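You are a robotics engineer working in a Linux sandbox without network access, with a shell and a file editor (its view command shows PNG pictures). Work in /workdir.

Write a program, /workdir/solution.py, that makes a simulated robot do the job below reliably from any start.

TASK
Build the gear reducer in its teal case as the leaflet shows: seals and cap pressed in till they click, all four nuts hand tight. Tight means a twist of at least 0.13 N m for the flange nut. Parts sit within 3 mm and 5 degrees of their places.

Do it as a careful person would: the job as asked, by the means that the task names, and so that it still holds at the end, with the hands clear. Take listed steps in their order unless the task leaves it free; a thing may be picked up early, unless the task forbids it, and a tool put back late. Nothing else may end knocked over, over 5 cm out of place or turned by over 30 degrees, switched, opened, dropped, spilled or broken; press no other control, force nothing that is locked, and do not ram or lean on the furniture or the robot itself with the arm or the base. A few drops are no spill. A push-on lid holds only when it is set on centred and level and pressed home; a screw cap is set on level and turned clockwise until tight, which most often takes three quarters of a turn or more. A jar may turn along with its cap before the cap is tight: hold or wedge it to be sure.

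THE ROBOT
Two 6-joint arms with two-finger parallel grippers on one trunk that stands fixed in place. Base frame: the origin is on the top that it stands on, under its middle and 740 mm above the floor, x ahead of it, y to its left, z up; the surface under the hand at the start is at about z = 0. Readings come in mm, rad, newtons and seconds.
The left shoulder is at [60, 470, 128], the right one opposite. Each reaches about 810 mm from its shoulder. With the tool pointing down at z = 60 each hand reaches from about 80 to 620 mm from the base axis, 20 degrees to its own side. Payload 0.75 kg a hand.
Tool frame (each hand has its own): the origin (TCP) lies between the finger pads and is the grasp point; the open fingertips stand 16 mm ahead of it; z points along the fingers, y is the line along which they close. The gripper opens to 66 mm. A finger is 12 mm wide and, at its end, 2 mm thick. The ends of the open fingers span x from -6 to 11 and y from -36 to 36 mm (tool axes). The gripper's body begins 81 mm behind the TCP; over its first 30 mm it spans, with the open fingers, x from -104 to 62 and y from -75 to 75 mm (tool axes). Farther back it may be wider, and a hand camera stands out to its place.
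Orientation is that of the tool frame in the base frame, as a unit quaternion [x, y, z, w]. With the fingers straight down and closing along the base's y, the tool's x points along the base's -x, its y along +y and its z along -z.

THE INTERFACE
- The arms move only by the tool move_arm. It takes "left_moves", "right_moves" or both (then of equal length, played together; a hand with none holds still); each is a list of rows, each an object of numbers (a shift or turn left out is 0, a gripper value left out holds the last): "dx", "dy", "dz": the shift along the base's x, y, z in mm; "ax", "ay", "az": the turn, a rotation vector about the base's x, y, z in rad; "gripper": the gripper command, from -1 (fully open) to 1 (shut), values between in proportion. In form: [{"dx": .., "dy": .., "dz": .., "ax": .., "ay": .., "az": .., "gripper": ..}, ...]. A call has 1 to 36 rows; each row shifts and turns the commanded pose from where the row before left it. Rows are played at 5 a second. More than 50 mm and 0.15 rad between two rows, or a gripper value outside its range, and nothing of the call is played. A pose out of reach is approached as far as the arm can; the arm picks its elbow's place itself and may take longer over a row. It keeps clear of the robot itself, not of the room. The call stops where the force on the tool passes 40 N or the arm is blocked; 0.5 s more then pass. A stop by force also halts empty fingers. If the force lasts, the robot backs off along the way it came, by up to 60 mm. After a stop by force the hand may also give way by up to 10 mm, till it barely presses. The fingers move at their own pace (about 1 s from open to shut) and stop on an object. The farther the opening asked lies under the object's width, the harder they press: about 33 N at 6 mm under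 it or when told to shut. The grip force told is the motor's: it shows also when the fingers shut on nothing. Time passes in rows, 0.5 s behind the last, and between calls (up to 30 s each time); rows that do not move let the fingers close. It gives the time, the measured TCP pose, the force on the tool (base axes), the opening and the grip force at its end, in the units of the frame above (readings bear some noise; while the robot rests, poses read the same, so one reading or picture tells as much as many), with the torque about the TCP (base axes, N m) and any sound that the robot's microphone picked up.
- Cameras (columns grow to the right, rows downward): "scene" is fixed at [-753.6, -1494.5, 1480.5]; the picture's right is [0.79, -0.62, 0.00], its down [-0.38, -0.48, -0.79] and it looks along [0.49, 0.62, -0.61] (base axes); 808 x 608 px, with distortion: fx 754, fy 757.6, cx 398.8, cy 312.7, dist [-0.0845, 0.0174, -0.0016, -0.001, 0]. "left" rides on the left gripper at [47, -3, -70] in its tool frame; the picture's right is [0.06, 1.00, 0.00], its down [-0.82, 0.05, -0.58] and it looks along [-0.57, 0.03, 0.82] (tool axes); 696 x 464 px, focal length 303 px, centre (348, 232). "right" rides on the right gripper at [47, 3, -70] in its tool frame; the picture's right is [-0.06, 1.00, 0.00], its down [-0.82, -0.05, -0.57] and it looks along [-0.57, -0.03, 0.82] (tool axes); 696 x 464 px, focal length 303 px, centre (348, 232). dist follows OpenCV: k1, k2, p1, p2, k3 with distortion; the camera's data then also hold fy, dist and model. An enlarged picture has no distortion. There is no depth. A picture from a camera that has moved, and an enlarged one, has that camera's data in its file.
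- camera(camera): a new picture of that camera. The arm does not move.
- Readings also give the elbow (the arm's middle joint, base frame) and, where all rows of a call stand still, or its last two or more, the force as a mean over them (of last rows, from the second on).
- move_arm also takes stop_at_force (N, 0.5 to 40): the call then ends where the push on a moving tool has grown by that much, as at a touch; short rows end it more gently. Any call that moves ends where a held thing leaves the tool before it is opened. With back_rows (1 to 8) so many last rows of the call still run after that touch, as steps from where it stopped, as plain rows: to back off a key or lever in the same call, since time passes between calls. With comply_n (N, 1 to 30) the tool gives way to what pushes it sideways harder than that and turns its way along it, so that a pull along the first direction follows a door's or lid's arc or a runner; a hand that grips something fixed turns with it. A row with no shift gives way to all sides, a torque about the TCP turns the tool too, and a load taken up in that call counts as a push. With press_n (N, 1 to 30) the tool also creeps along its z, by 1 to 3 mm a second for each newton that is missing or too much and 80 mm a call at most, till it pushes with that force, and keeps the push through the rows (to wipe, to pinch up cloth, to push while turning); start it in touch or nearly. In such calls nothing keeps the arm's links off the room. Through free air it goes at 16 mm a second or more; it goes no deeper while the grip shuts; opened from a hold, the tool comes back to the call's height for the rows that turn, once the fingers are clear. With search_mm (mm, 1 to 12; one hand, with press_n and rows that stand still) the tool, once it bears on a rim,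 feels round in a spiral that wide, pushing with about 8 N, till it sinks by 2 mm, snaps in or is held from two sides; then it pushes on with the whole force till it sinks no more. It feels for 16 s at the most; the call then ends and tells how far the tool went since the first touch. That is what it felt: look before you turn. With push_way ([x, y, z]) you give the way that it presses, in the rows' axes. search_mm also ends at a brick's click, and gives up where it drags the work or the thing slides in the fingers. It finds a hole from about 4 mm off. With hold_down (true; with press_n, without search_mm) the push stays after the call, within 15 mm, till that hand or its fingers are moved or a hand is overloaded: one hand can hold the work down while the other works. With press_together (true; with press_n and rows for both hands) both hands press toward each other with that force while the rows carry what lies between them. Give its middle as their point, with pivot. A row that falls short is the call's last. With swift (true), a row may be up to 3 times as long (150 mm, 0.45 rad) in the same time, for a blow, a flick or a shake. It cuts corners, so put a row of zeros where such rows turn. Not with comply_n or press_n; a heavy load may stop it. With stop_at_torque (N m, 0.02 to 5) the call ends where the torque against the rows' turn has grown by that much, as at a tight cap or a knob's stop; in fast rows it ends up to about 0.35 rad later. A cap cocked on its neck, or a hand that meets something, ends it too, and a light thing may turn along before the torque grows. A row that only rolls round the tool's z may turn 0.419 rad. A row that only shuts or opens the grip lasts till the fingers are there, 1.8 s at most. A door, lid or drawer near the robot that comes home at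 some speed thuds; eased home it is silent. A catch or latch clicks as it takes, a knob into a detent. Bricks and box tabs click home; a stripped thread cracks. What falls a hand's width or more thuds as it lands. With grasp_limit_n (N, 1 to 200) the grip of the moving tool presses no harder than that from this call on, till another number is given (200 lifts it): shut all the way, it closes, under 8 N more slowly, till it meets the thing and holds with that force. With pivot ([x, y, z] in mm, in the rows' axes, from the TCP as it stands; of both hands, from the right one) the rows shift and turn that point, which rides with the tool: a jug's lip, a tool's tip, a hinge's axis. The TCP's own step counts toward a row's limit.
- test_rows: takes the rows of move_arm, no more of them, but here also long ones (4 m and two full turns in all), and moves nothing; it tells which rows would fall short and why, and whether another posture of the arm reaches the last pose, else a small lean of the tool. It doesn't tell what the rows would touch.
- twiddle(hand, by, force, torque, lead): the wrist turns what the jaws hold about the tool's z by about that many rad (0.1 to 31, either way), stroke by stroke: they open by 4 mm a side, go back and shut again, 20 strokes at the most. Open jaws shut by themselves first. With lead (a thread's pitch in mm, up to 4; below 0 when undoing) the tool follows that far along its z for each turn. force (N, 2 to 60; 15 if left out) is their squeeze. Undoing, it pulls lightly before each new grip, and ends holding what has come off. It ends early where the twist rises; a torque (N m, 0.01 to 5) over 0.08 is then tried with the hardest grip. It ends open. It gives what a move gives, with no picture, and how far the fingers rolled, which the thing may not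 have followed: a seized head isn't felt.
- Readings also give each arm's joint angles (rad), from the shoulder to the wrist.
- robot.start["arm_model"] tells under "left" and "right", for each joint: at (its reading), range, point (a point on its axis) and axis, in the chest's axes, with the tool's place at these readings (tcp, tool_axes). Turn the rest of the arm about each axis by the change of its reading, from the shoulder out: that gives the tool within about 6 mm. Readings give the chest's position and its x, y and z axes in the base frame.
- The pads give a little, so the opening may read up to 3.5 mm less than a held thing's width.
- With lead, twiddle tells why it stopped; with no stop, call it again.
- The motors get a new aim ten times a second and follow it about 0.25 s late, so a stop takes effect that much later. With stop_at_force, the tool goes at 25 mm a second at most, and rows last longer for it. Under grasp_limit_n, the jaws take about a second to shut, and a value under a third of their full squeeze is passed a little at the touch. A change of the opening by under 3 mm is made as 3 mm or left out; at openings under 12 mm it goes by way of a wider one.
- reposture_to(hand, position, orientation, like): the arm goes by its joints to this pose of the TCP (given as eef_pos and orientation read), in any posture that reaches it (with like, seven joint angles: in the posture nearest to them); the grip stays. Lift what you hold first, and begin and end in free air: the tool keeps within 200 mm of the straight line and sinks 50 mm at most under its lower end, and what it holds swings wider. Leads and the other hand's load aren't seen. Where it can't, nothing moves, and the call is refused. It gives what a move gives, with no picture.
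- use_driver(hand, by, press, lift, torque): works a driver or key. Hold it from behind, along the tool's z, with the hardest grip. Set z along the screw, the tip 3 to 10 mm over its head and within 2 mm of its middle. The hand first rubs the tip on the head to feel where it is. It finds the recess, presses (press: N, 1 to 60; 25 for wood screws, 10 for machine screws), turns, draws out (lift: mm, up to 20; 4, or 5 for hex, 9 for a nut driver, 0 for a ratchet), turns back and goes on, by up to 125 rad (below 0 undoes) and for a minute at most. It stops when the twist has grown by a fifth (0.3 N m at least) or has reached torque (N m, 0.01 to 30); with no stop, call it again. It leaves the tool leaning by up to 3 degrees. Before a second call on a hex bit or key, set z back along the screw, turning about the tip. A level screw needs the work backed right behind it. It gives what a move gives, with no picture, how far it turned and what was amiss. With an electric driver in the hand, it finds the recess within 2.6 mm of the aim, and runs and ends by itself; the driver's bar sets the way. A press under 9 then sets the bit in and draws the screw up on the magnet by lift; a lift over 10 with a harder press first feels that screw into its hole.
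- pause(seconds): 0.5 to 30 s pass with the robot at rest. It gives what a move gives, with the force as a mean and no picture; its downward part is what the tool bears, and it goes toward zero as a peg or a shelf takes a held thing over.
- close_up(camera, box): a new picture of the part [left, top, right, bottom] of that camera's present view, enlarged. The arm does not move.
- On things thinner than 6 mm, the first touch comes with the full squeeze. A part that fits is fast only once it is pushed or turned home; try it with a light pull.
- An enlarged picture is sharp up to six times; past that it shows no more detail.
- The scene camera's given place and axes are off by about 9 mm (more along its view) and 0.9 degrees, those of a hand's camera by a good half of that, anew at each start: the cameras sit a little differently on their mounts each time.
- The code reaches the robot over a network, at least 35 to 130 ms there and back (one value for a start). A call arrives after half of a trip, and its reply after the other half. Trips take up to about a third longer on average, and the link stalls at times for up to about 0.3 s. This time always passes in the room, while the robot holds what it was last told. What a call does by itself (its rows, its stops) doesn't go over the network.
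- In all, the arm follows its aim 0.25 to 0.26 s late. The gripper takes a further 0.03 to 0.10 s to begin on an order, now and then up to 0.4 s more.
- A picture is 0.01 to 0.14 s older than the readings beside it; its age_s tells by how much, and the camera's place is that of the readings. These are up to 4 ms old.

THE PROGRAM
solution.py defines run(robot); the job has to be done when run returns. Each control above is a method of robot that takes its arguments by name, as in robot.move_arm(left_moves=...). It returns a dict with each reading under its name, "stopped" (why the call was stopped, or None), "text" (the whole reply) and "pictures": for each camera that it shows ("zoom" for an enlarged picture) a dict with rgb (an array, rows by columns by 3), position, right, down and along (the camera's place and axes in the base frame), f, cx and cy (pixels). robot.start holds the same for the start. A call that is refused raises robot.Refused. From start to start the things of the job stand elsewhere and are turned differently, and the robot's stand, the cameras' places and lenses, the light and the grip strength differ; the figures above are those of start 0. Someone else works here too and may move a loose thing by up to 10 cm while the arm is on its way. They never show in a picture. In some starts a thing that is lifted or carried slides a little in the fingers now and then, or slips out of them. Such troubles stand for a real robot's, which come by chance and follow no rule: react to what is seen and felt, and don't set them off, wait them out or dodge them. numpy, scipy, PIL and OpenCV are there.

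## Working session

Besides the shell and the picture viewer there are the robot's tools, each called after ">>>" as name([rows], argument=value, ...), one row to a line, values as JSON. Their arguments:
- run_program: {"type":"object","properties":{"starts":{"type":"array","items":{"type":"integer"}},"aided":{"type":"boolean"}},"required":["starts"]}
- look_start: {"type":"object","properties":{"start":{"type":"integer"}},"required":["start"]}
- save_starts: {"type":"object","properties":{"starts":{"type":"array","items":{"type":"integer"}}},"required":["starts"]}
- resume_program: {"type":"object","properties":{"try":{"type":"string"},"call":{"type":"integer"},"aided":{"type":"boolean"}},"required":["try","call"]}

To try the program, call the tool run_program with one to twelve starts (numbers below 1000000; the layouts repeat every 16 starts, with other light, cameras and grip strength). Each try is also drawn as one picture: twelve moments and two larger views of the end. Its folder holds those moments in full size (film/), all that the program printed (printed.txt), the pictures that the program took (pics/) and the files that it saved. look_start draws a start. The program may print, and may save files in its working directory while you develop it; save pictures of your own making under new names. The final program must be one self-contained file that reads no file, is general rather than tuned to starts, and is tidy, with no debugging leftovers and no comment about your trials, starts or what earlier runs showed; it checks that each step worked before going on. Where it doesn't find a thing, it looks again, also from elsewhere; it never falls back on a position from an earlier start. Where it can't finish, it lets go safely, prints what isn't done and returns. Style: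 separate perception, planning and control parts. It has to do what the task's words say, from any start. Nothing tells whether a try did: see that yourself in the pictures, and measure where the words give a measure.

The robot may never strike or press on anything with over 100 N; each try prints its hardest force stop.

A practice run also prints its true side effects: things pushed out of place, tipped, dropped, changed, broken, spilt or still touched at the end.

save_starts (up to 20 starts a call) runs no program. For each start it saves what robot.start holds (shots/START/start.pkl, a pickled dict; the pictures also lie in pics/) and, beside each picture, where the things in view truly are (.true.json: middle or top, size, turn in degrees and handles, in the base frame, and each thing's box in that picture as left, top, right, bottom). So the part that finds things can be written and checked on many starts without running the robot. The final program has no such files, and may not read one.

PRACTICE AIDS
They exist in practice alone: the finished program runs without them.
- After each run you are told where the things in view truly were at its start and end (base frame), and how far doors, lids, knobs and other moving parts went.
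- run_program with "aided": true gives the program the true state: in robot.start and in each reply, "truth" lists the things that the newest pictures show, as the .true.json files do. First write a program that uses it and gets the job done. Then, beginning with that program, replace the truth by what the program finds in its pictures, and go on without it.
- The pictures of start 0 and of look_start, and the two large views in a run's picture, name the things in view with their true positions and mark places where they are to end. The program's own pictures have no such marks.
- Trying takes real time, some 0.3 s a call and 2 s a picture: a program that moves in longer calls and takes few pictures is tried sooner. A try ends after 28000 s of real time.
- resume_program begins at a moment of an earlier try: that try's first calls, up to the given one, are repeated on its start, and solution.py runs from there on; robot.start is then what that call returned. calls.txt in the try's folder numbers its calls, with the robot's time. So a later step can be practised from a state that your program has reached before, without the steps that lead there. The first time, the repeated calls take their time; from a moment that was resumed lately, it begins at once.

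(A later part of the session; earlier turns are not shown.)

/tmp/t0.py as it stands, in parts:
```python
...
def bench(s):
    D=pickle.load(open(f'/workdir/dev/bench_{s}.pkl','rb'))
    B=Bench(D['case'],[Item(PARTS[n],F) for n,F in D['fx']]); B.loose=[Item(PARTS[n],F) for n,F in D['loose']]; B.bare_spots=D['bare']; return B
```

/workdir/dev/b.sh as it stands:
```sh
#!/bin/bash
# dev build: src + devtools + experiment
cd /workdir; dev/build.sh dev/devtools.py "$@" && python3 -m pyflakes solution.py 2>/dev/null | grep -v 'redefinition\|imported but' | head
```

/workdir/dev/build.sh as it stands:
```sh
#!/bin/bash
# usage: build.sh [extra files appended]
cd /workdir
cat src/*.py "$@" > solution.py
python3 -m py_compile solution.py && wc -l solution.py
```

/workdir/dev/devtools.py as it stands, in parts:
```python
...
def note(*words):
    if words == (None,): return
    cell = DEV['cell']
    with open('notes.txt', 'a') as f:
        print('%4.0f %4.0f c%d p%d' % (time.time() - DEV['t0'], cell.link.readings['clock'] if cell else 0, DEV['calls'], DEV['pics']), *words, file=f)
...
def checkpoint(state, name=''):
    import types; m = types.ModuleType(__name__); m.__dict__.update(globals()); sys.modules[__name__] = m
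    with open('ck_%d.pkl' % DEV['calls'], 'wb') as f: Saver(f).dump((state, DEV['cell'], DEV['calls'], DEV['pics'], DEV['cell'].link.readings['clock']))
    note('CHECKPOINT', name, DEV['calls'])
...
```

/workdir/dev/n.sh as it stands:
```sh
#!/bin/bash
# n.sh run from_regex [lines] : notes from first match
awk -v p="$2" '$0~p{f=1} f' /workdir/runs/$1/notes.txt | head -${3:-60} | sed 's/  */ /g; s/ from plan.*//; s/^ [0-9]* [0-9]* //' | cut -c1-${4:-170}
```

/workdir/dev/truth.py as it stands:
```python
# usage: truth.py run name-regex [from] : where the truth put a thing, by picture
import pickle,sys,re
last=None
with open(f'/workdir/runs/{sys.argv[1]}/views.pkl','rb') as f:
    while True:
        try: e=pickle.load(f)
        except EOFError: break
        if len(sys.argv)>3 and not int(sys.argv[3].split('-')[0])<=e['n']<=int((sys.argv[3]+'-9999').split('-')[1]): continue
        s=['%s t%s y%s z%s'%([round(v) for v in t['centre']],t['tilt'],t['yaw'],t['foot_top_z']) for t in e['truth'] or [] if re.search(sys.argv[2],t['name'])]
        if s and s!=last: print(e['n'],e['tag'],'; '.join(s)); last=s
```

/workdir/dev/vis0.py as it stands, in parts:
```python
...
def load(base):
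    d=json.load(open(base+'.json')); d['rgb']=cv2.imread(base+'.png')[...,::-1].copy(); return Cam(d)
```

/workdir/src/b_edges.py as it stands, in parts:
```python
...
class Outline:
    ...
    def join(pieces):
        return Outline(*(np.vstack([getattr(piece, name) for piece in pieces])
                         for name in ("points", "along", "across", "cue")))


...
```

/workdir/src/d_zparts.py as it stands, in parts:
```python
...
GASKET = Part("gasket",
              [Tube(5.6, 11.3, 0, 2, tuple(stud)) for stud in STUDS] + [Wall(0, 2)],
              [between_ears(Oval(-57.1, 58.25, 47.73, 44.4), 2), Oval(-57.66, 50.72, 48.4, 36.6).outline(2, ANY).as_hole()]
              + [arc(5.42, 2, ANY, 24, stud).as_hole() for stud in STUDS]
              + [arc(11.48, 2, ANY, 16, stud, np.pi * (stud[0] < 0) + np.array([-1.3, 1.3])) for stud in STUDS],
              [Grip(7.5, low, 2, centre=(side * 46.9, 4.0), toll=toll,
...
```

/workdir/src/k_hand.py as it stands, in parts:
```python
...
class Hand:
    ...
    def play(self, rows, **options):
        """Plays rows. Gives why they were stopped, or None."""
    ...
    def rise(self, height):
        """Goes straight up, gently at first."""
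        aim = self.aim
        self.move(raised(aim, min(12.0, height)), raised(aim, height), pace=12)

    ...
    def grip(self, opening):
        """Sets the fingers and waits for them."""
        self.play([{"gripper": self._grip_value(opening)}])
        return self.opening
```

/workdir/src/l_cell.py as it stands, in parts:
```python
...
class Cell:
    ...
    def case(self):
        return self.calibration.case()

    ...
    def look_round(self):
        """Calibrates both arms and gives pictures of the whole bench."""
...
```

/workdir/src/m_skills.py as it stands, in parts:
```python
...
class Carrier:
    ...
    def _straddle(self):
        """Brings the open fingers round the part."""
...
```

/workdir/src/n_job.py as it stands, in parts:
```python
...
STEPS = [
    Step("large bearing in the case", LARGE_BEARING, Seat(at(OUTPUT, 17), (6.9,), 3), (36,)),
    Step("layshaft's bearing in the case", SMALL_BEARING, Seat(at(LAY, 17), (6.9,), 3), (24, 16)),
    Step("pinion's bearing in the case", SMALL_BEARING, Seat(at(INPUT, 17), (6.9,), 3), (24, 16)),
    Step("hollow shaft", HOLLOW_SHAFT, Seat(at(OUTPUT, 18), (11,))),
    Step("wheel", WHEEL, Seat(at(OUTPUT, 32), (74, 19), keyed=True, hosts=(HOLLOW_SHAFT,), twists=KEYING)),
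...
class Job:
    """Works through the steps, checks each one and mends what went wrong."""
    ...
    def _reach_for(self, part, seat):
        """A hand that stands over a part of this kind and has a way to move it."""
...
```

```bash
cd /workdir; grep -l "press_n\|search_mm\|comply_n" runs/*/solution.py | cut -d/ -f2 | tr '\n' ' '; echo; grep -l "grasp_limit" runs/*/solution.py | cut -d/ -f2 | tr '\n' ' '
```

```text
011_start0 012_start0 013_start1 020_start0 020_start7 020_start9 
011_start0 012_start0 013_start1 014_start1 014_start6 015_start1 016_start1 017_start0 017_start1 018_start0 018_start11 018_start2 018_start9 019_start2 020_start0 020_start7 020_start9 021_start9 022_start9 023_start9 024_start9 025_start9 026_start9 027_start9 028_start16 028_start17 028_start18 028_start19 028_start20 028_start21 028_start22 028_start23 028_start24 028_start26 028_start27 028_start28 029_start9 030_start9 031_start9 032_start9 033_start9 034_start9 035_start9 036_start9 037_start9 038_start9 039_start9 
```

```bash
cd /workdir; for r in 021 022 023 024 029 030 031 032 033 034 035 036 037; do echo "== $r: $(grep -o 'grasp_limit_n[^,}]*' runs/${r}_start9/calls.txt | sort | uniq -c | tr '\n' ';' | sed 's/  */ /g')"; grep -i "limit\|pinch\|grip" runs/${r}_start9/notes.txt | sed 's/  */ /g' | cut -c1-110 | tail -7; done; head -c 1500 runs/043_start22/calls.txt | tail -c 700
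```

```text
== 021: 
 757 707 c542 p190 gripped 36.5 38 [ 0.86 -1.47 -1.63 0.4 -0.3 0.04]
 961 776 c593 p203 gripped 46.7 50 [-0.25 -0.2 0.05 0.49 -0.17 0.15]
== 022: 
 461 837 c643 p217 gripped 16.1 17 [ 0.96 2.02 0.11 0.16 -0.08 0.11]
 515 888 c668 p225 >> twiddle the grip shut on nothing fingers rolled: 2.618 | strokes: 2 | stopped: the grip 
== 023: 
 15 841 c643 p217 gripped 18.2 17 [ 1.17 0.33 -0.67 0.2 -0.03 -0.12]
 85 906 c672 p230 >> twiddle the grip shut on nothing fingers rolled: 0.663 | strokes: 1 | stopped: the grip s
== 024: 
 277 991 c686 p232 gripped 16.1 17 [ 0.64 -0.98 -0.56 0.32 -0.22 0.16]
 322 1029 c704 p238 >> twiddle the grip shut on nothing fingers rolled: 1.763 | strokes: 2 | stopped: the grip
== 029: 
 10 429 c326 p118 gripped 6.5 7 [-1.22 -0.15 -0.33 0. 0.15 -0.09]
== 030: 
== 031: 
== 032: 
== 033: 
== 034: 
== 035: 
== 036: 
== 037: 
 33.6 s close_up
45 35.4 s move_arm
46 35.5 s close_up
47 35.7 s close_up
48 36.5 s move_arm
49 36.6 s close_up
50 38.0 s move_arm
51 38.1 s close_up
52 39.1 s move_arm
53 39.2 s close_up
54 40.8 s move_arm
55 43.5 s move_arm
56 43.6 s camera
57 48.4 s move_arm
58 48.5 s camera
59 50.6 s move_arm
60 50.8 s camera
61 54.5 s move_arm
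62 54.6 s camera
63 56.7 s move_arm
64 56.9 s camera
65 58.8 s move_arm
66 58.9 s camera
67 61.9 s move_arm
68 63.1 s move_arm
69 65.9 s move_arm
70 66.0 s camera
71 69.1 s move_arm
72 69.2 s camera
73 71.3 s move_arm
74 71.5 s camera
75 75.2 s move_arm
76 75.3 s camera
77 77.5 s move_arm
78 77.6 s camera
79 79.5 s move_arm
80 79.6 s camera
81 112.7 s move_arm
82 grep: runs/033_start9/notes.txt: No such file or directory
```

```bash
cd /workdir; for r in 029 030 031 032 034 035 036 037 038 039; do echo "== $r: $(tail -60 runs/${r}_start9/solution.py | grep -i 'limit\|for .* in' | sed 's/  */ /g' | cut -c1-150 | tail -3 | tr '\n' '|')"; tail -9 runs/${r}_start9/notes.txt | sed 's/  */ /g' | cut -c1-100 | tr '\n' '|'; echo; done 2>&1 | cut -c1-900; python - <<'E'
import pickle
with open('/workdir/runs/043_start22/views.pkl','rb') as f:
    while True:
        e=pickle.load(f)
        if e['n'] in (177,186):
            print([t for t in e['truth'] if 'gasket' in t['name']])
        if e['n']>=186: break
E
```

```text
== 029:  for k in range(2):| for k,step in enumerate(steps(cell,bench)):| for g in GASKET.grips: g.force=5|
 26 442 c337 p123 go 39.0 [0. 0.] [ 1.35 0.77 43.03 0.08 -0.51 -0.36] [-1.9 1.6 -1.3]| 27 442 c338 p124 in hand 0.65 62 [ 0. 0.13 -0.24 -0.14 -0.01 0.04] from plan [ 0.41 -0.43 -0.18 -1.| 29 444 c339 p124 go 31.5 [0. 0.] [-0.09 -1.15 31.53 -0.26 -0.02 0.17] [ 5.7 -5.2 1.5]| 29 444 c339 p124 ENTERED 35 1| 31 446 c340 p124 go 4.0 [0. 0.] [-0.44 0.18 3.43 -0.34 -0.11 0.35] [ 5.2 -6.6 2.3]| 32 446 c341 p125 in hand 0.48 46 [ 1.17 -0.24 -0.34 -0.35 0.08 0.7 ] from plan [ 1.58 -0.66 -0.51 -| 32 446 c341 p125 miss [-0.83 1.31 3.77 -0.24 -0.45 -0.35]| 38 452 c347 p127 INSPECT gasket 0.45 71 [ 0.06 0.07 -0.35 -0.34 0.49 0.14]| 38 452 c347 p127 TRUTH green gasket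 [ -0. -12.] t0 y-90.0 z[68.0, 70.0]|
== 030:  for k,step in enumerate(steps(cell,bench)):| h.grip(0,grasp_limit_n=5); st('shut')| for k in range(2): cell.link.call('pause',seconds=1); st('later')|
 1 418 c318 p116 RESUMED 417.5 417.8| 1 418 c318 p116 PLAN gasket [255. 406. 10.] left 0.0 [ 0. -82.75 -82.75] 16.628878657850073| 5 422 c320 p117 sight gasket 0.6 [-1.36 -0.39 -1.31 -0.06 -0.09 -0.21]| 11 430 c325 p117 shut 6.5 33.0| 12 432 c326 p117 later 7.0 7.5| 15 433 c327 p117 later 7.0 7.2| 15 434 c328 p117 open 23.0 0.0|
== 031:  h.grip(0,grasp_limit_n=5); st('shut')| for k in range(2): cell.link.call('pause',seconds=1); st('later')| for k in range(2): cell.link.call('pause',seconds=1); st('later')|
 5 422 c320 p117 sight gasket 0.6 [-1.38 -0.4 -1.34 -0.05 -0.08 -0.21]| 9 429 c325 p117 shut 6.5 25.6| 11 431 c326 p117 later 6.5 25.7| 13 432 c327 p117 later 6.5 25.3| 15 434 c329 p118 in hand 0.52 47 [ 0.64 -0.82 0.71 -0.41 -0.45 0.22] from plan [ 0.35 0.05 0.41 -0.| 15 434 c329 p118 up 6.5 25.3| 18 436 c331 p119 in hand 0.63 57 [ 0.13 -0.25 -0.02 -0.38 0.03 0.17] from plan [ 0.48 -0.2 0.39 -0.| 18 436 c331 p119 up 6.5 26.0| 21 439 c333 p119 open 22.4 0.1|
== 032:  for k in range(2): cell.link.call('pause',seconds=1); st('later')| h.grip(40); h.move(raised(goal,40),pace=10); h.grip(20,grasp_limit_n=200)| for w in (12,9,8,7,6,5,4,3):|
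 26 441 c333 p119 up 24.1 3.4| 32 450 c339 p119 free 12 12.2 0.0| 33 452 c341 p119 free 9 8.4 0.1| 35 454 c343 p119 free 8 8.7 0.0| 36 456 c345 p119 free 7 7.4 0.0| 37 458 c347 p119 free 6 5.1 0.0| 39 460 c349 p119 free 5 4.2 0.1| 40 462 c351 p119 free 4 4.4 0.0| 41 464 c353 p119 free 3 2.9 0.1|
== 034:  h.grip(0,grasp_limit_n=LIMIT); st('shut')| for k in range(2): cell.link.call('pause',seconds=1); st('later')|LIMIT,LIFT=1,0|
 0 418 c318 p116 RESUMED 417.5 417.8| 1 418 c318 p116 PLAN gasket [255. 406. 10.] left 0.0 [ 20. -90. -90.] -1.094927745111062| 5 422 c320 p117 sight gasket 0.48 [-0.04 0.3 -0.16 -0. 0.05 0.07]| 9 428 c323 p117 shut 24.5 3.8| 11 430 c324 p117 later 24.5 3.4| 12 432 c325 p117 later 24.5 3.7| 13 432 c326 p118 in hand 0.57 26 [-0.86 2.6 -4.98 0.32 4.68 -0.28] from plan [ 0.53 1.04 -5.04 0.61|
== 035:  for k in range(2):| for k,step in enumerate(steps(cell,bench)):| for w in np.arange(9,5,-.25):|
 4 422 c320 p117 sight gasket 0.6 [-1.38 -0.4 -1.34 -0.05 -0.08 -0.21]| 8 430 c326 p117 ask 9.00 8.4 0.1| 10 432 c328 p117 ask 8.75 8.7 0.0| 11 434 c330 p117 ask 8.50 7.8 0.6| 14 436 c332 p117 ask 8.25 7.4 0.1| 17 438 c334 p117 ask 8.00 7.4 1.7| 19 440 c335 p117 later 7.4 0.9| 22 442 c337 p118 in hand 0.38 37 [ 2.17 -3.99 2.05 -0.07 4.2 1.41] from plan [ 1.68 -0.55 1.19 -0.4| 22 442 c337 p118 up 7.4 1.5|
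== 036:  for k in range(2):| for k,step in enumerate(steps(cell,bench)):| for w in np.arange(7.8,5,-.2):|
 10 430 c326 p117 ask 7.80 8.4 0.1| 11 432 c328 p117 ask 7.60 7.4 1.7| 13 434 c330 p117 ask 7.40 7.4 1.9| 14 436 c332 p117 ask 7.20 7.4 1.9| 16 438 c334 p117 ask 7.00 7.4 2.4| 17 441 c336 p117 ask 6.80 6.7 26.3| 19 442 c337 p117 later 8.9 0.1| 21 444 c339 p118 in hand 0.23 21 [0. 0. 0. 0. 0. 0.] from plan [-0.55 2.9 -2.01 -0.24 0.37 -0.15]| 21 444 c339 p118 up 7.0 0.0|
== 037:  for k,step in enumerate(steps(cell,bench)):| GASKET.grips=[Grip(7.4,-2.5,2,centre=(side*46.7,1.0),room=7,facings=(side*OUTSIDE.taper+np.pi/2,side*OUTSIDE.taper-np.pi/2)) for side in (1,-1)]| for w in (7.4,7.3,7.2,7.1,7.1):|
 0 418 c318 p116 RESUMED 417.5 417.8|
== 038:  for k,step in enumerate(steps(cell,bench)):| GASKET.grips=[Grip(7.4,-2.5,2,centre=(side*46.4,4.0),room=7,facings=(side*OUTSIDE.taper+np.pi/2,side*OUTSIDE.taper-np.pi/2)) for side in (1,-1)]| for w in (7.4,7.3,7.2,7.1,7.1):|
 37 457 c345 p126 TRUTH green gasket [ 1. -12.] t1 y-90.0 z[107.0, 113.0]| 39 460 c346 p126 go 30.0 [0. 0.] [-1.78 -0.25 31.54 0.13 0.13 -0.11] [ 5.7 -6.8 1.6]| 40 460 c347 p127 in hand 0.52 48 [ 0.33 -0.06 0.13 0.13 -0.6 -0.32] from plan [-0.32 -0.35 -0.03 0.| 40 460 c347 p127 up 7.4 1.7| 40 460 c347 p127 TRUTH green gasket [ -2. -12.] t1 y-90.0 z[99.0, 104.0]| 42 462 c348 p127 go 20.0 [0. 0.] [-1.59 1.57 24.04 -0.29 -0.62 -0.12] [ 7.3 -7.6 1.7]| 43 462 c349 p128 in hand 0.41 38 [-0.8 -0.01 -0.39 -0.13 -3.38 -0.29] from plan [-1.11 -0.36 -0.43 | 43 462 c349 p128 up 7.4 1.9| 43 462 c349 p128 TRUTH green gasket [ -1. -12.] t1 y-90.0 z[94.0, 101.0]|
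== 039:  for k,step in enumerate(steps(cell,bench)):| GASKET.grips=[Grip(7.4,-2.5,2,centre=(side*46.4,4.0),room=7,facings=(side*OUTSIDE.taper+np.pi/2,side*OUTSIDE.taper-np.pi/2)) for side in (1,-1)]| for w in (7.4,7.3,7.3,7.3,7.2,7.2):|
 29 451 c339 p124 case seen 0.49 333 [ 0.25 1. -0.05 -0.08 0.18 0.13]| 30 453 c340 p124 go 44.0 [0. 0.] [-0.59 1.71 39.82 0.7 0.57 -0.16] [ 0.6 -0.1 1.1]| 31 453 c341 p125 in hand 0.54 51 [-0.56 -0.07 -0.2 -0.14 -0.45 -0.27] from plan [-0.06 -0.25 -0.01 | 31 453 c341 p125 up 7.4 2.5| 31 453 c341 p125 TRUTH green gasket [ -0. -11.] t1 y-90.0 z[106.0, 114.0]| 35 457 c343 p126 in hand 0.57 54 [ 0.3 0.04 0.34 -0.11 0.35 0.25] from plan [ 0.23 -0.21 0.33 -1.11| 35 457 c343 p126 up 7.4 1.6| 35 457 c343 p126 TRUTH green gasket [-110. 358.] t1 y-92.0 z[41.0, 44.0]| 39 462 c347 p127 TRUTH green gasket [-107. 357.] t0 y-91.0 z[10.0, 12.0]|
[{'name': 'green gasket', 'centre': [255.0, 344.0, 11.0], 'size': [209.0, 151.0, 2.0], 'yaw': -90.0, 'tilt': 0, 'foot_top_z': [10.0, 12.0]}]
[{'name': 'green gasket', 'centre': [361.0, -24.0, 69.0], 'size': [209.0, 151.0, 2.0], 'yaw': -90.0, 'tilt': 0, 'foot_top_z': [68.0, 70.0]}]
```

```bash
cd /workdir; pkill -f mem.txt; ps aux | grep -i "free\|sleep" | grep -v grep | head -3
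cat > dev/exp_pinch.py <<'E'
def run(robot):
    job = Job(robot); job.look_round()
    step = next(s for s in STEPS if s.part is GASKET)
    carrier = job._reach_for(GASKET, replace(step.seat, pose=job.bench.case.pose @ step.seat.pose))
    h = carrier.hand
    def cyc(wide, ask, n):
        out = []
        for _ in range(n):
            h.grip(wide); a = h.opening; h.grip(ask); out.append('%.1f/%.1f' % (h.opening, h.squeeze))
            if h.squeeze > 4:
                h.play([{'dz': 0.0}] * 4); out[-1] += '(%.1f/%.1f)' % (h.opening, h.squeeze)
        note('CYC', wide, ask, ' '.join(out))
    for wide in (14, 11, 22): cyc(wide, 7.6, 20)
    carrier._straddle()
    checkpoint(job, 'straddled')
    for ask in (8.6, 8.3, 8.0, 7.8, 7.6, 7.4, 7.2, 7.0, 6.7): cyc(14, ask, 20)
    h.grip(20); h.rise(40)
E
dev/b.sh dev/exp_pinch.py
```

```text
root         6  0.0  0.0      0     0 ?        I<   06:04   0:00 [kworker/R-kvfree_rcu_reclaim]
root        38  0.0  0.0      0     0 ?        I<   06:04   0:00 [kworker/R-bpf_arena_free]
2652 solution.py
```

>>> run_program(starts=[22,16], aided=true)

```text
start 22: the program crashed; ended at 513 s after 470 calls; force stops 0; side effects: red gasket broken; red gasket is still touched; picture: runs/044_start22/film.png
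truly, at the start (base frame, mm): small ball bearing middle [230.0, -432.0, 6.0], turned 165.0 degrees; small ball bearing middle [85.0, -23.0, 6.0], turned -80.0 degrees; large ball bearing middle [220.0, -240.0, 6.0], turned -91.0 degrees; small ball bearing middle [254.0, -308.0, 6.0], turned 39.0 degrees; small ball bearing middle [191.0, -172.0, 6.0], turned 1.0 degrees; large ball bearing middle [376.0, -420.0, 6.0], turned 9.0 degrees; hollow output shaft middle [460.0, -75.0, 44.0], turned 2.0 degrees; input pinion shaft middle [581.0, -266.0, 15.0], turned -90.0 degrees; layshaft gear middle [540.0, -376.0, 34.0], turned -27.0 degrees; bronze output wheel middle [133.0, 160.0, 13.0], turned 5.0 degrees; spacer sleeve middle [225.0, -90.0, 8.0], turned 165.0 degrees; green gasket middle [255.0, 344.0, 11.0], turned -90.0 degrees; gear case cover middle [462.0, 338.0, 12.0], turned -87.0 degrees; small oil seal middle [161.0, -96.0, 4.0], turned 143.0 degrees; blind cap middle [323.0, -336.0, 4.0], turned 108.0 degrees; large oil seal middle [318.0, -221.0, 4.0], turned -38.0 degrees
truly, at the end (base frame, mm): small ball bearing middle [230.0, -432.0, 6.0], turned 165.0 degrees; small ball bearing middle [85.0, -23.0, 6.0], turned -80.0 degrees; large ball bearing middle [220.0, -240.0, 6.0], turned -91.0 degrees; small ball bearing middle [254.0, -308.0, 6.0], turned 39.0 degrees; small ball bearing middle [191.0, -172.0, 6.0], turned 1.0 degrees; large ball bearing middle [376.0, -420.0, 6.0], turned 9.0 degrees; hollow output shaft middle [460.0, -75.0, 44.0], turned 2.0 degrees; input pinion shaft middle [581.0, -266.0, 15.0], turned -90.0 degrees; layshaft gear middle [540.0, -376.0, 34.0], turned -27.0 degrees; bronze output wheel middle [133.0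, 160.0, 13.0], turned 5.0 degrees; spacer sleeve middle [225.0, -90.0, 8.0], turned 165.0 degrees; green gasket middle [251.0, 343.0, 11.0], turned -90.0 degrees; gear case cover middle [462.0, 338.0, 12.0], turned -87.0 degrees; small oil seal middle [161.0, -96.0, 4.0], turned 143.0 degrees; blind cap middle [323.0, -336.0, 4.0], turned 108.0 degrees; large oil seal middle [318.0, -221.0, 4.0], turned -38.0 degrees
Traceback (most recent call last):
  File "solution.py", line 2651, in run
    for ask in (8.6, 8.3, 8.0, 7.8, 7.6, 7.4, 7.2, 7.0, 6.7): cyc(14, ask, 20)
                                                              ~~~^^^^^^^^^^^^^
  File "solution.py", line 2644, in cyc
    h.grip(wide); a = h.opening; h.grip(ask); out.append('%.1f/%.1f' % (h.opening, h.squeeze))
                                 ~~~~~~^^^^^
  File "solution.py", line 1856, in grip
    self.play([{"gripper": self._grip_value(opening)}])
    ~~~~~~~~~^^^^^^^^^^^^^^^^^^^^^^^^^^^^^^^^^^^^^^^^^^
  File "solution.py", line 1795, in play
    raise Slipped(f"the {self.side} hand has lost its part")
<run_path>.Slipped: the left hand has lost its part

start 16: the program crashed; ended at 619 s after 543 calls; force stops 0; side effects: red gasket broken; red gasket is still touched; picture: runs/044_start16/film.png
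truly, at the start (base frame, mm): small ball bearing middle [320.0, -500.0, 6.0], turned 29.0 degrees; small ball bearing middle [129.0, -61.0, 6.0], turned 150.0 degrees; large ball bearing middle [55.0, -235.0, 6.0], turned 141.0 degrees; small ball bearing middle [335.0, -432.0, 6.0], turned 106.0 degrees; small ball bearing middle [476.0, -429.0, 6.0], turned -178.0 degrees; large ball bearing middle [297.0, -250.0, 6.0], turned 170.0 degrees; hollow output shaft middle [386.0, -248.0, 44.0], turned -135.0 degrees; input pinion shaft middle [422.0, -361.0, 52.0], turned 72.0 degrees; layshaft gear middle [606.0, -290.0, 34.0], turned -9.0 degrees; bronze output wheel middle [259.0, 90.0, 13.0], turned 167.0 degrees; spacer sleeve middle [314.0, 197.0, 8.0], turned -45.0 degrees; green gasket middle [305.0, 344.0, 11.0], turned -90.0 degrees; gear case cover middle [475.0, 251.0, 12.0], turned -90.0 degrees; small oil seal middle [233.0, -8.0, 4.0], turned 39.0 degrees; blind cap middle [387.0, -166.0, 4.0], turned -168.0 degrees; large oil seal middle [330.0, -339.0, 4.0], turned -169.0 degrees
truly, at the end (base frame, mm): small ball bearing middle [320.0, -500.0, 6.0], turned 29.0 degrees; small ball bearing middle [129.0, -61.0, 6.0], turned 150.0 degrees; large ball bearing middle [55.0, -235.0, 6.0], turned 141.0 degrees; small ball bearing middle [335.0, -432.0, 6.0], turned 106.0 degrees; small ball bearing middle [476.0, -429.0, 6.0], turned -178.0 degrees; large ball bearing middle [297.0, -250.0, 6.0], turned 170.0 degrees; hollow output shaft middle [386.0, -248.0, 44.0], turned -135.0 degrees; input pinion shaft middle [422.0, -361.0, 52.0], turned 72.0 degrees; layshaft gear middle [606.0, -290.0, 34.0], turned -9.0 degrees; bronze output wheel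 middle [259.0, 90.0, 13.0], turned 167.0 degrees; spacer sleeve middle [314.0, 197.0, 8.0], turned -45.0 degrees; green gasket middle [302.0, 343.0, 11.0], turned -90.0 degrees; gear case cover middle [475.0, 251.0, 12.0], turned -90.0 degrees; small oil seal middle [233.0, -8.0, 4.0], turned 39.0 degrees; blind cap middle [387.0, -166.0, 4.0], turned -168.0 degrees; large oil seal middle [330.0, -339.0, 4.0], turned -169.0 degrees
Traceback (most recent call last):
  File "solution.py", line 2651, in run
    for ask in (8.6, 8.3, 8.0, 7.8, 7.6, 7.4, 7.2, 7.0, 6.7): cyc(14, ask, 20)
                                                              ~~~^^^^^^^^^^^^^
  File "solution.py", line 2646, in cyc
    h.play([{'dz': 0.0}] * 4); out[-1] += '(%.1f/%.1f)' % (h.opening, h.squeeze)
    ~~~~~~^^^^^^^^^^^^^^^^^^^
  File "solution.py", line 1795, in play
    raise Slipped(f"the {self.side} hand has lost its part")
<run_path>.Slipped: the left hand has lost its part
```

```bash
cd /workdir; kill 8194; for s in 22 16; do grep "CYC\|>>\|CHECK" runs/044_start$s/notes.txt | cut -c1-330;  grep "left_gripper_width\|left_gripper_force" runs/044_start$s/replies.txt | tail -44 | awk '{printf "%s%s",$2,(NR%2?"/":" ")}'; echo; done; grep -h "right_gripper_force" runs/043_start22/replies.txt | sort -k2 -n | tail -1;  grep -h "left_gripper_force" runs/043_start22/replies.txt | sort -k2 -n | tail -1
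```

```text
 135  154 c123 p45 CYC 14 7.6 8.5/0.1 6.8/0.1 7.6/0.1 7.2/0.1 8.3/0.1 6.7/0.1 7.4/0.1 6.8/0.0 7.6/0.1 7.2/0.0 8.5/0.1 6.8/0.1 7.6/0.1 7.0/0.1 8.3/0.1 8.5/0.1 6.8/0.0 7.6/0.0 7.0/0.1 8.3/0.3
 160  202 c163 p45 CYC 11 7.6 8.5/0.0 7.0/0.1 7.9/0.1 7.9/0.0 7.4/0.0 8.3/0.1 7.7/0.2 7.6/0.1 6.8/0.0 7.2/0.0 8.3/0.1 8.1/0.1 7.6/0.0 8.5/0.1 7.0/0.0 7.7/0.1 7.6/0.1 7.0/0.0 7.4/0.1 6.8/0.1
 181  243 c203 p45 CYC 22 7.6 7.7/0.0 7.4/0.1 6.7/0.1 7.4/0.1 6.8/0.1 7.7/0.3 7.4/0.0 6.7/0.1 7.2/0.0 8.5/0.1 6.8/0.1 7.9/0.2 7.7/0.1 7.6/0.0 6.8/0.0 7.7/0.1 7.7/0.1 7.4/0.1 6.8/0.0 7.6/0.1
 186  250 c209 p46 CHECKPOINT straddled 209
 209  289 c249 p46 CYC 14 8.6 8.8/0.1 7.6/0.1 9.2/0.0 8.5/0.1 8.8/0.0 9.5/0.2 9.0/0.2 8.1/0.1 8.3/0.1 8.5/0.2 8.6/0.1 9.4/0.0 8.8/0.2 7.7/0.0 7.6/0.1 9.2/0.1 8.5/0.1 8.8/0.0 7.9/0.1 7.6/0.1
 240  328 c289 p46 CYC 14 8.3 8.5/0.1 9.2/0.1 7.6/0.5 9.0/0.0 7.9/0.0 9.0/0.1 7.9/0.0 7.9/0.1 7.9/0.0 7.9/0.4 7.7/0.0 8.1/0.2 7.6/0.0 9.2/0.0 8.3/0.0 8.5/0.0 8.6/0.1 7.6/0.6 9.0/0.1 7.9/0.0
 273  367 c329 p46 CYC 14 8.0 8.3/0.3 7.6/1.2 8.5/0.0 8.8/0.0 7.6/0.2 7.6/0.0 9.0/0.0 7.7/0.0 9.0/0.5 7.6/0.1 7.4/1.0 8.8/0.0 7.7/0.1 7.6/0.2 7.6/1.3 7.9/0.0 7.9/0.0 7.6/0.1 7.6/0.7 9.0/0.1
 299  406 c369 p46 CYC 14 7.8 7.9/0.0 8.3/0.0 8.6/0.0 7.6/0.0 7.6/1.6 7.4/1.8 8.6/0.0 7.6/1.0 8.5/0.0 7.4/1.5 7.4/1.4 7.4/2.0 8.6/0.0 8.1/0.1 7.7/0.0 7.6/0.6 8.6/0.1 7.6/0.5 8.6/0.5 7.6/0.7
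 329  446 c409 p46 CYC 14 7.6 7.4/1.2 7.4/1.7 7.7/0.1 7.6/0.7 7.4/2.0 7.4/2.1 7.4/2.0 7.4/1.7 8.5/0.1 8.5/0.3 7.4/1.0 7.4/1.8 7.4/2.1 7.4/2.4 8.8/2.0 7.6/0.0 7.6/1.0 7.6/0.7 7.4/2.1 7.4/2.0
 368  493 c450 p46 CYC 14 7.4 7.4/1.2 7.4/2.0 7.4/1.1 7.4/1.8 7.4/1.8 7.7/0.1 8.1/0.0 6.8/20.0(7.6/0.7) 7.4/1.9 7.4/1.9 7.9/0.0 7.6/0.6 7.4/1.1 7.4/1.0 7.4/1.6 7.4/2.5 8.5/0.0 8.1/0.1 7.4/2.6 7.7/0.1
 383  513 c470 p46   >> stopped in row 1 (left hand): the held thing left the tool; the commanded pose is now the measured one 
13.9/0.1 7.7/0.1 13.1/0.1 7.4/2.8 14.2/0.1 7.4/2.2 14.4/0.1 7.4/1.7 14.0/0.1 7.9/0.0 13.9/0.1 7.9/0.9 14.0/0.1 8.1/0.3 14.0/0.1 7.9/0.0 13.3/0.1 7.4/2.3 14.4/0.1 7.4/2.1 14.2/0.1 7.4/2.4 
 132  155 c123 p45 CYC 14 7.6 8.4/0.2 6.6/0.0 7.3/0.1 7.0/0.0 7.7/0.1 7.7/0.0 7.3/0.1 6.6/0.0 7.3/0.1 8.4/0.0 7.0/0.1 8.0/0.1 8.0/0.0 8.0/0.0 8.4/0.0 6.6/0.1 7.7/0.0 7.0/0.0 8.4/0.0 8.4/0.1
 157  205 c163 p45 CYC 11 7.6 8.4/0.0 7.0/0.0 7.0/0.1 7.3/0.1 7.0/0.0 7.3/0.1 6.6/0.0 7.3/0.0 8.0/0.0 8.0/0.0 7.3/0.1 7.7/0.0 7.3/0.0 7.0/0.1 7.3/0.1 7.0/0.1 7.3/0.1 8.0/0.0 8.0/0.0 8.4/0.0
 179  248 c203 p45 CYC 22 7.6 7.0/0.0 7.7/0.1 7.3/0.1 7.0/0.0 8.0/0.0 8.4/0.0 6.6/0.1 7.3/0.1 6.6/0.0 7.7/0.0 7.3/0.1 8.4/0.1 6.6/0.0 7.7/0.1 7.3/0.1 8.4/0.0 7.0/0.1 8.0/0.1 8.4/0.1 6.6/0.1
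 183  254 c208 p46 CHECKPOINT straddled 208
 207  295 c248 p46 CYC 14 8.6 8.4/0.0 8.8/0.1 9.4/0.0 8.8/0.1 7.7/0.1 7.7/0.1 9.4/0.1 8.8/0.0 9.4/0.1 8.8/0.1 9.4/0.2 9.1/0.1 8.0/0.1 8.4/0.1 8.4/0.1 9.1/0.0 8.0/0.1 8.0/0.0 8.0/0.1 8.0/0.0
 234  336 c288 p46 CYC 14 8.3 8.0/0.0 8.4/0.1 8.8/0.0 7.7/0.1 7.7/0.0 9.1/0.0 8.4/0.0 8.8/0.0 9.1/0.1 8.4/0.1 8.8/0.1 9.1/0.0 8.4/0.0 8.8/0.1 9.4/0.0 8.8/0.0 9.1/0.0 8.4/0.0 8.0/0.0 8.4/0.0
 268  378 c328 p46 CYC 14 8.0 8.8/0.1 7.3/1.1 8.8/0.1 7.3/0.1 7.3/1.9 8.0/0.8 8.4/0.4 8.8/0.0 7.7/0.3 7.3/0.0 8.0/0.0 8.0/0.1 8.8/0.1 7.7/0.1 7.3/0.0 9.1/0.1 8.0/0.0 8.0/0.0 8.0/0.1 8.4/0.1
 297  420 c368 p46 CYC 14 7.8 8.0/0.1 8.0/0.0 7.7/0.2 7.7/0.1 7.3/1.1 7.7/0.1 7.7/0.1 7.3/0.2 7.3/1.7 7.3/1.8 7.7/0.1 7.3/2.2 8.8/0.0 7.3/0.8 8.8/0.0 7.7/0.0 8.8/0.0 7.3/0.4 8.4/0.1 7.3/0.6
 322  461 c408 p46 CYC 14 7.6 7.3/1.5 7.3/1.4 7.7/0.5 8.0/0.0 8.0/0.0 8.4/0.0 7.3/1.7 8.0/0.0 8.0/0.1 8.0/0.0 7.7/0.0 8.8/0.1 7.3/0.6 8.0/0.0 8.0/0.1 8.0/0.0 8.0/0.1 8.0/0.1 8.4/0.1 7.3/1.9
 357  503 c448 p46 CYC 14 7.4 7.3/1.7 7.3/2.2 7.3/2.6 7.3/1.5 7.3/1.7 7.3/1.4 7.7/0.0 7.3/1.3 7.3/0.5 7.3/1.5 7.3/1.1 7.3/1.6 7.3/1.6 7.3/1.6 7.3/2.4 7.3/2.1 7.3/1.6 7.3/2.2 7.3/1.7 8.0/0.1
 401  556 c489 p46 CYC 14 7.2 8.0/0.1 7.3/2.3 7.3/2.3 7.3/0.3 7.3/1.9 7.3/1.6 7.3/0.1 7.3/1.3 8.0/0.0 7.3/3.2 7.3/1.3 7.3/0.5 6.6/20.7(7.3/1.2) 7.3/1.2 7.3/2.3 7.3/2.1 7.3/2.9 7.3/2.5 7.3/2.5 7.3/1.6
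 434  604 c531 p46 CYC 14 7.0 7.3/3.3 7.3/1.7 7.3/3.1 7.3/1.9 7.3/1.5 7.3/2.0 6.6/21.3(7.3/0.8) 7.3/1.6 7.3/1.8 7.3/2.1 7.3/2.0 7.3/3.3 7.3/1.9 6.6/20.0(7.3/3.0) 7.7/0.1 7.3/3.3 7.7/0.5 7.3/2.7 8.0/0.4 7.3/2.0
 443  619 c543 p46   >> stopped in row 3 (left hand): the held thing left the tool; the commanded pose is now the measured one 
12.9/0.1 7.3/3.3 13.6/0.1 7.7/0.5 12.9/0.1 7.3/2.7 14.0/0.1 8.0/0.4 13.3/0.1 7.3/2.0 13.3/0.0 6.6/23.1 6.6/22.7 14.0/0.1 7.3/2.8 14.3/0.1 7.3/2.1 14.0/0.1 7.3/3.8 14.3/0.1 7.0/10.6 10.8/0.1 
right_gripper_force: 32.7
left_gripper_force: 32.7
```

```bash
cd /workdir
dev/n.sh 043_start19 "CHECKPOINT layshaft [0-9]" 300 200 | awk '/CHECKPOINT input/{exit} 1' | grep -v "case seen\|in hand\| go " | cut -c1-200 | sed 's/STOCK.*\((.layshaft[^)]*)\).*/STOCK \1/' | head -24; python dev/truth.py 043_start19 layshaft | head; echo; dev/n.sh 043_start19 "CHECKPOINT large bearing in the cover" 400 130 | awk '/CHECKPOINT pinion.s bearing in the cover/{exit} 1' | grep -v "case seen\|in hand\| go \|STOCK\|bear " | sed 's/^ *[0-9]* [0-9]* //' | head -60
```

```text
c528 p181 CHECKPOINT layshaft 528
c528 p181 TROUBLE Missing('no layshaft is within reach')
1029 756 c568 p207 STOCK [('cover', [472.0, 264.0, -0.0], [0.99, 0.82]), ('gasket', [302.0, 355.0, 12.0], [1.0, 0.8]), ('cap', [506.0, -467.0, 0.0], [0.99, 0.87]), ('large bearing', [221.0, -135.0, -0
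1030 756 c568 p207 PLAN layshaft [ 535.57 -371.49 5.15] right 0.0 [ 40. 0. 365.45 10. ] 24 True
1041 777 c572 p208 sight layshaft 0.64 [-0.41 -0.67 -0.5 -1.88 0.53 -1.31]
1043 780 c575 p209 sight layshaft 0.7 [ 0.01 0.05 -0.1 0.06 0.02 0.01]
1046 784 c578 p209 at grasp [ 0.71 0.56 -1.29 0.37 -0.21 -0.19]
1047 786 c579 p209 gripped 19.2 20
1060 799 c590 p214 ENTERED 13 0
1062 800 c591 p214 ENTERED 10 0
1073 809 c599 p217 INSPECT layshaft 0.66 193 [-0.19 -0.03 -1.11 0.17 0.08 1.18]
1073 809 c599 p217 TRUTH layshaft gear [ 1. -1.] t0 y-71.0 z[18.0, 86.0]
2 round [564, -378, 27] t50 y-90.0 z[-29.0, 83.0]
210 layshaft [558, -379, 44] t52 y-90.0 z[-12.0, 100.0]
211 layshaft [412, -10, 139] t1 y-72.0 z[103.0, 174.0]
212 layshaft [412, -10, 138] t1 y-72.0 z[103.0, 174.0]
213 layshaft [411, -11, 83] t0 y-72.0 z[49.0, 117.0]
214 layshaft [411, -11, 83] t0 y-72.0 z[48.0, 117.0]
215 layshaft [411, -13, 54] t2 y-71.0 z[18.0, 89.0]
216 layshaft [410, -12, 52] t0 y-71.0 z[18.0, 86.0]
230 input pinion [410, -12, 52] t0 y-69.0 z[18.0, 86.0]
232 input pinion [410, -12, 52] t0 y-66.0 z[18.0, 86.0]

c805 p276 CHECKPOINT large bearing in the cover 805
c805 p276 PLAN large bearing [ 220.83 -135.43 -0.37] right 0.0 [ 0. 0. 60. 50.] 40 True
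c809 p277 sight large bearing 0.79 [-0.26 -0.15 -0.49 -0.05 0. 0. ]
c812 p278 sight large bearing 0.81 [ 0.07 -0.23 0.17 -0.03 -0.01 0. ]
c816 p278 at grasp [-1.26 -1.23 -1.51 0.22 0.35 -0.24]
c817 p278 gripped 46.1 47.0
c831 p284 ENTERED 30.5 1
c841 p287 INSPECT large bearing 0.66 84 [ 1.06 2.75 8.12 4.79 -3.1 -0.02]
c841 p287 TRUTH large ball bearing [ 1. -59.] t3 y-161.0 z[85.0, 99.0]
c841 p287 PLAN large bearing [409.88 -66.3 83.63] right 0.0 [ 0. 0. 80. 50.] 24 True
c844 p288 sight large bearing 0.76 [-1.33 -1.71 1.48 -2.62 4.83 -0.27]
c847 p289 sight large bearing 0.77 [ 0.17 0.11 0.1 0.12 -0.48 -0.01]
c849 p289 at grasp [ 0.33 -0.08 0.14 -0.07 -0.23 0.14]
c850 p289 gripped 51.1 47.0
c856 p291 INSPECT large bearing 0.68 87 [ 0.06 0.6 0.41 0.59 0.4 -0. ]
c856 p291 TRUTH large ball bearing [ 1. -59.] t0 y-160.0 z[76.0, 88.0]
c856 p291 CHECKPOINT layshaft's bearing in the cover 856
c856 p291 PLAN small bearing [ 340.58 -356.67 -0.69] right 0.0 [ 8. 0. 20. 50.] 35 True
c859 p292 sight small bearing 0.87 [-0.47 0.26 0.06 0.01 -0.05 -0. ]
c862 p293 sight small bearing 0.92 [ 0.11 -0.08 0.2 0.04 -0.06 -0. ]
c865 p293 at grasp [-0.79 1.42 0.1 0.18 0.45 0.21]
c866 p293 gripped 33.8 35.0
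c881 p299 ENTERED 17 2
c890 p302 INSPECT small bearing 0.76 107 [ 0.52 1.83 3.47 -5.11 9.24 -0.04]
c890 p302 TRUTH small ball bearing [ 1. -1.] t0 y139.0 z[17.0, 28.0]; small ball bearing [ 1. 47.] t0 y112.0 z[17.0, 28.
c895 p303 touched right 22 [ 2.06 0.26 1.13 0.39 -0.24 -0.12] [3.2 6.6 2.9]
c906 p305 INSPECT small bearing 0.74 111 [ 0.08 0.55 -0.32 0.43 0.4 -0. ]
c906 p305 TRUTH small ball bearing [ 1. -1.] t0 y139.0 z[17.0, 28.0]; small ball bearing [ 1. 47.] t0 y112.0 z[17.0, 28.
```

```bash
cd /workdir; grep -m1 STOCK runs/043_start19/notes.txt | grep -o "('[a-z ]*\(shaft\|pinion\)[^)]*)" ; dev/n.sh 043_start19 "CHECKPOINT pinion.s bearing in the cover" 400 130 | awk '/CHECKPOINT small seal/{exit} 1' | grep -v "case seen\|in hand\| go \|STOCK\|bear " | sed 's/^ *[0-9]* [0-9]* //' | head -24; echo; grep -h -B6 "nut is not where" runs/043_start{19,22}/notes.txt | grep -v "case seen\|in hand\| go " | sed 's/  */ /g;s/^ *[0-9]* [0-9]* //' | cut -c1-120
```

```text
('hollow shaft', [312.0, -120.0, -0.0], [0.95, 0.78])
('input pinion', [249.0, -347.0, -0.0], [0.93, 0.81])
c906 p305 CHECKPOINT pinion's bearing in the cover 906
c906 p305 PLAN small bearing [515.83 4.26 -0.7 ] right 6 [24. 0. 70. 70.] -2 False
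c909 p306 sight small bearing 0.91 [-0. 0.41 -0.85 -0. 0.01 -0. ]
c912 p307 sight small bearing 0.85 [ 0.03 0.23 -0.24 0.03 -0.01 -0. ]
c916 p307 STALLED [ 1.14 1.12 6.66 0.41 -0.23 0.12]
c919 p308 sight small bearing 0.85 [-0.11 0.25 0.06 0.04 -0. -0.01]
c924 p308 STALLED [ 0.41 1.11 2.82 0.48 -0.53 -0.06]
c927 p309 sight small bearing 0.85 [0.11 0.38 0.02 0.01 0.02 0. ]
c932 p309 STALLED [ 0.48 1.95 1.89 0.75 -0.52 -0.06]
c935 p310 sight small bearing 0.8 [ 0.05 0.55 0.02 -0.01 0.04 0.01]
c940 p310 STALLED [ 1.26 0.67 7.69 0.54 -0.72 0.05]
c940 p310 TROUBLE Missing('the fingers do not get round the small bearing')
c980 p336 PLAN small bearing [522.56 7.85 -0.4 ] left 0.0 [ 20. -10. 320. 300.] 7 False
c983 p337 sight small bearing 0.83 [ 0.93 -0.52 -0.14 -0.02 0.01 -0. ]
c986 p338 sight small bearing 0.81 [-0.26 0.19 -0.92 0.02 0.03 -0.01]
c989 p338 STALLED [-0.4 -0.63 3.25 -0.42 -0.21 0.3 ]
c992 p339 sight small bearing 0.8 [ 0.45 -0.59 0.61 -0.08 -0.06 0.02]
c995 p339 STALLED [ 0.49 -1.26 2.61 -0.44 -0.51 0.08]
c998 p340 sight small bearing 0.79 [-0.06 0.23 0.19 -0.04 -0.02 0.01]
c1002 p340 STALLED [-0.6 0.47 2.5 -0.49 0.49 0.54]
c1005 p341 sight small bearing 0.83 [-0. 0.02 0.11 -0.03 -0.02 0.01]
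c1010 p341 STALLED [ 0.34 -0.33 2.07 -0.21 -0.03 0.03]
c1010 p341 TROUBLE Missing('the fingers do not get round the small bearing')
c1050 p367 PLAN small bearing [522.86 7.59 -0.6 ] left 0.0 [ 20. -5. 320. 300.] 6 False

c1648 p479 INSPECT nut 0.82 75 [ 0.35 -0.24 -1.21 2.48 0.38 22.68]
c1648 p479 TRUTH flange nut [-63. -59.] t0 y77.0 z[84.0, 96.0]
c1648 p479 CHECKPOINT nut 4 1648
c1648 p479 PLAN nut [252.1 204.13 0.19] left 0.0 [ 12. 0. 270. 310.] 26 True
c1651 p480 sight nut 0.0 [-10.17 7.76 -0. 0. 0. 15. ]
c1651 p480 TROUBLE Missing('the nut is not where it was')
--
c816 p281 CHECKPOINT nut 1 816
c816 p281 PLAN nut [119.55 79.13 -0.03] right 0.0 [ 0. 0. 90. 60.] 33 True
c819 p282 sight nut 0.53 [-0.71 -0.15 0.67 0.01 0.01 4.94]
c822 p283 sight nut 0.49 [-0.53 0.02 0.83 0.02 -0.01 -1.11]
c825 p283 STALLED [ 0.39 2.91 4.23 0.74 -0.17 -0.28]
c828 p284 sight nut 0.42 [ 0.43 -0.57 0.25 -0.01 -0. 24.04]
c828 p284 TROUBLE Missing('the nut is not where it was')
--
c1037 p338 TRUTH 
c1037 p338 CHECKPOINT nut 2 1037
c1037 p338 PLAN nut [171.99 75.95 0.13] right 0.0 [ 4. 0. 90. 50.] 31 True
c1040 p339 sight nut 0.59 [ 0.34 3.27 0.04 0.02 0.01 -14.24]
c1040 p339 PLAN nut [172.33 79.22 0.17] right 0.0 [ 4. 0. 90. 50.] 31 True
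c1043 p340 sight nut 0.45 [-0.14 0.17 0.35 -0.01 0.01 -6.14]
c1043 p340 TROUBLE Missing('the nut is not where it was')
```

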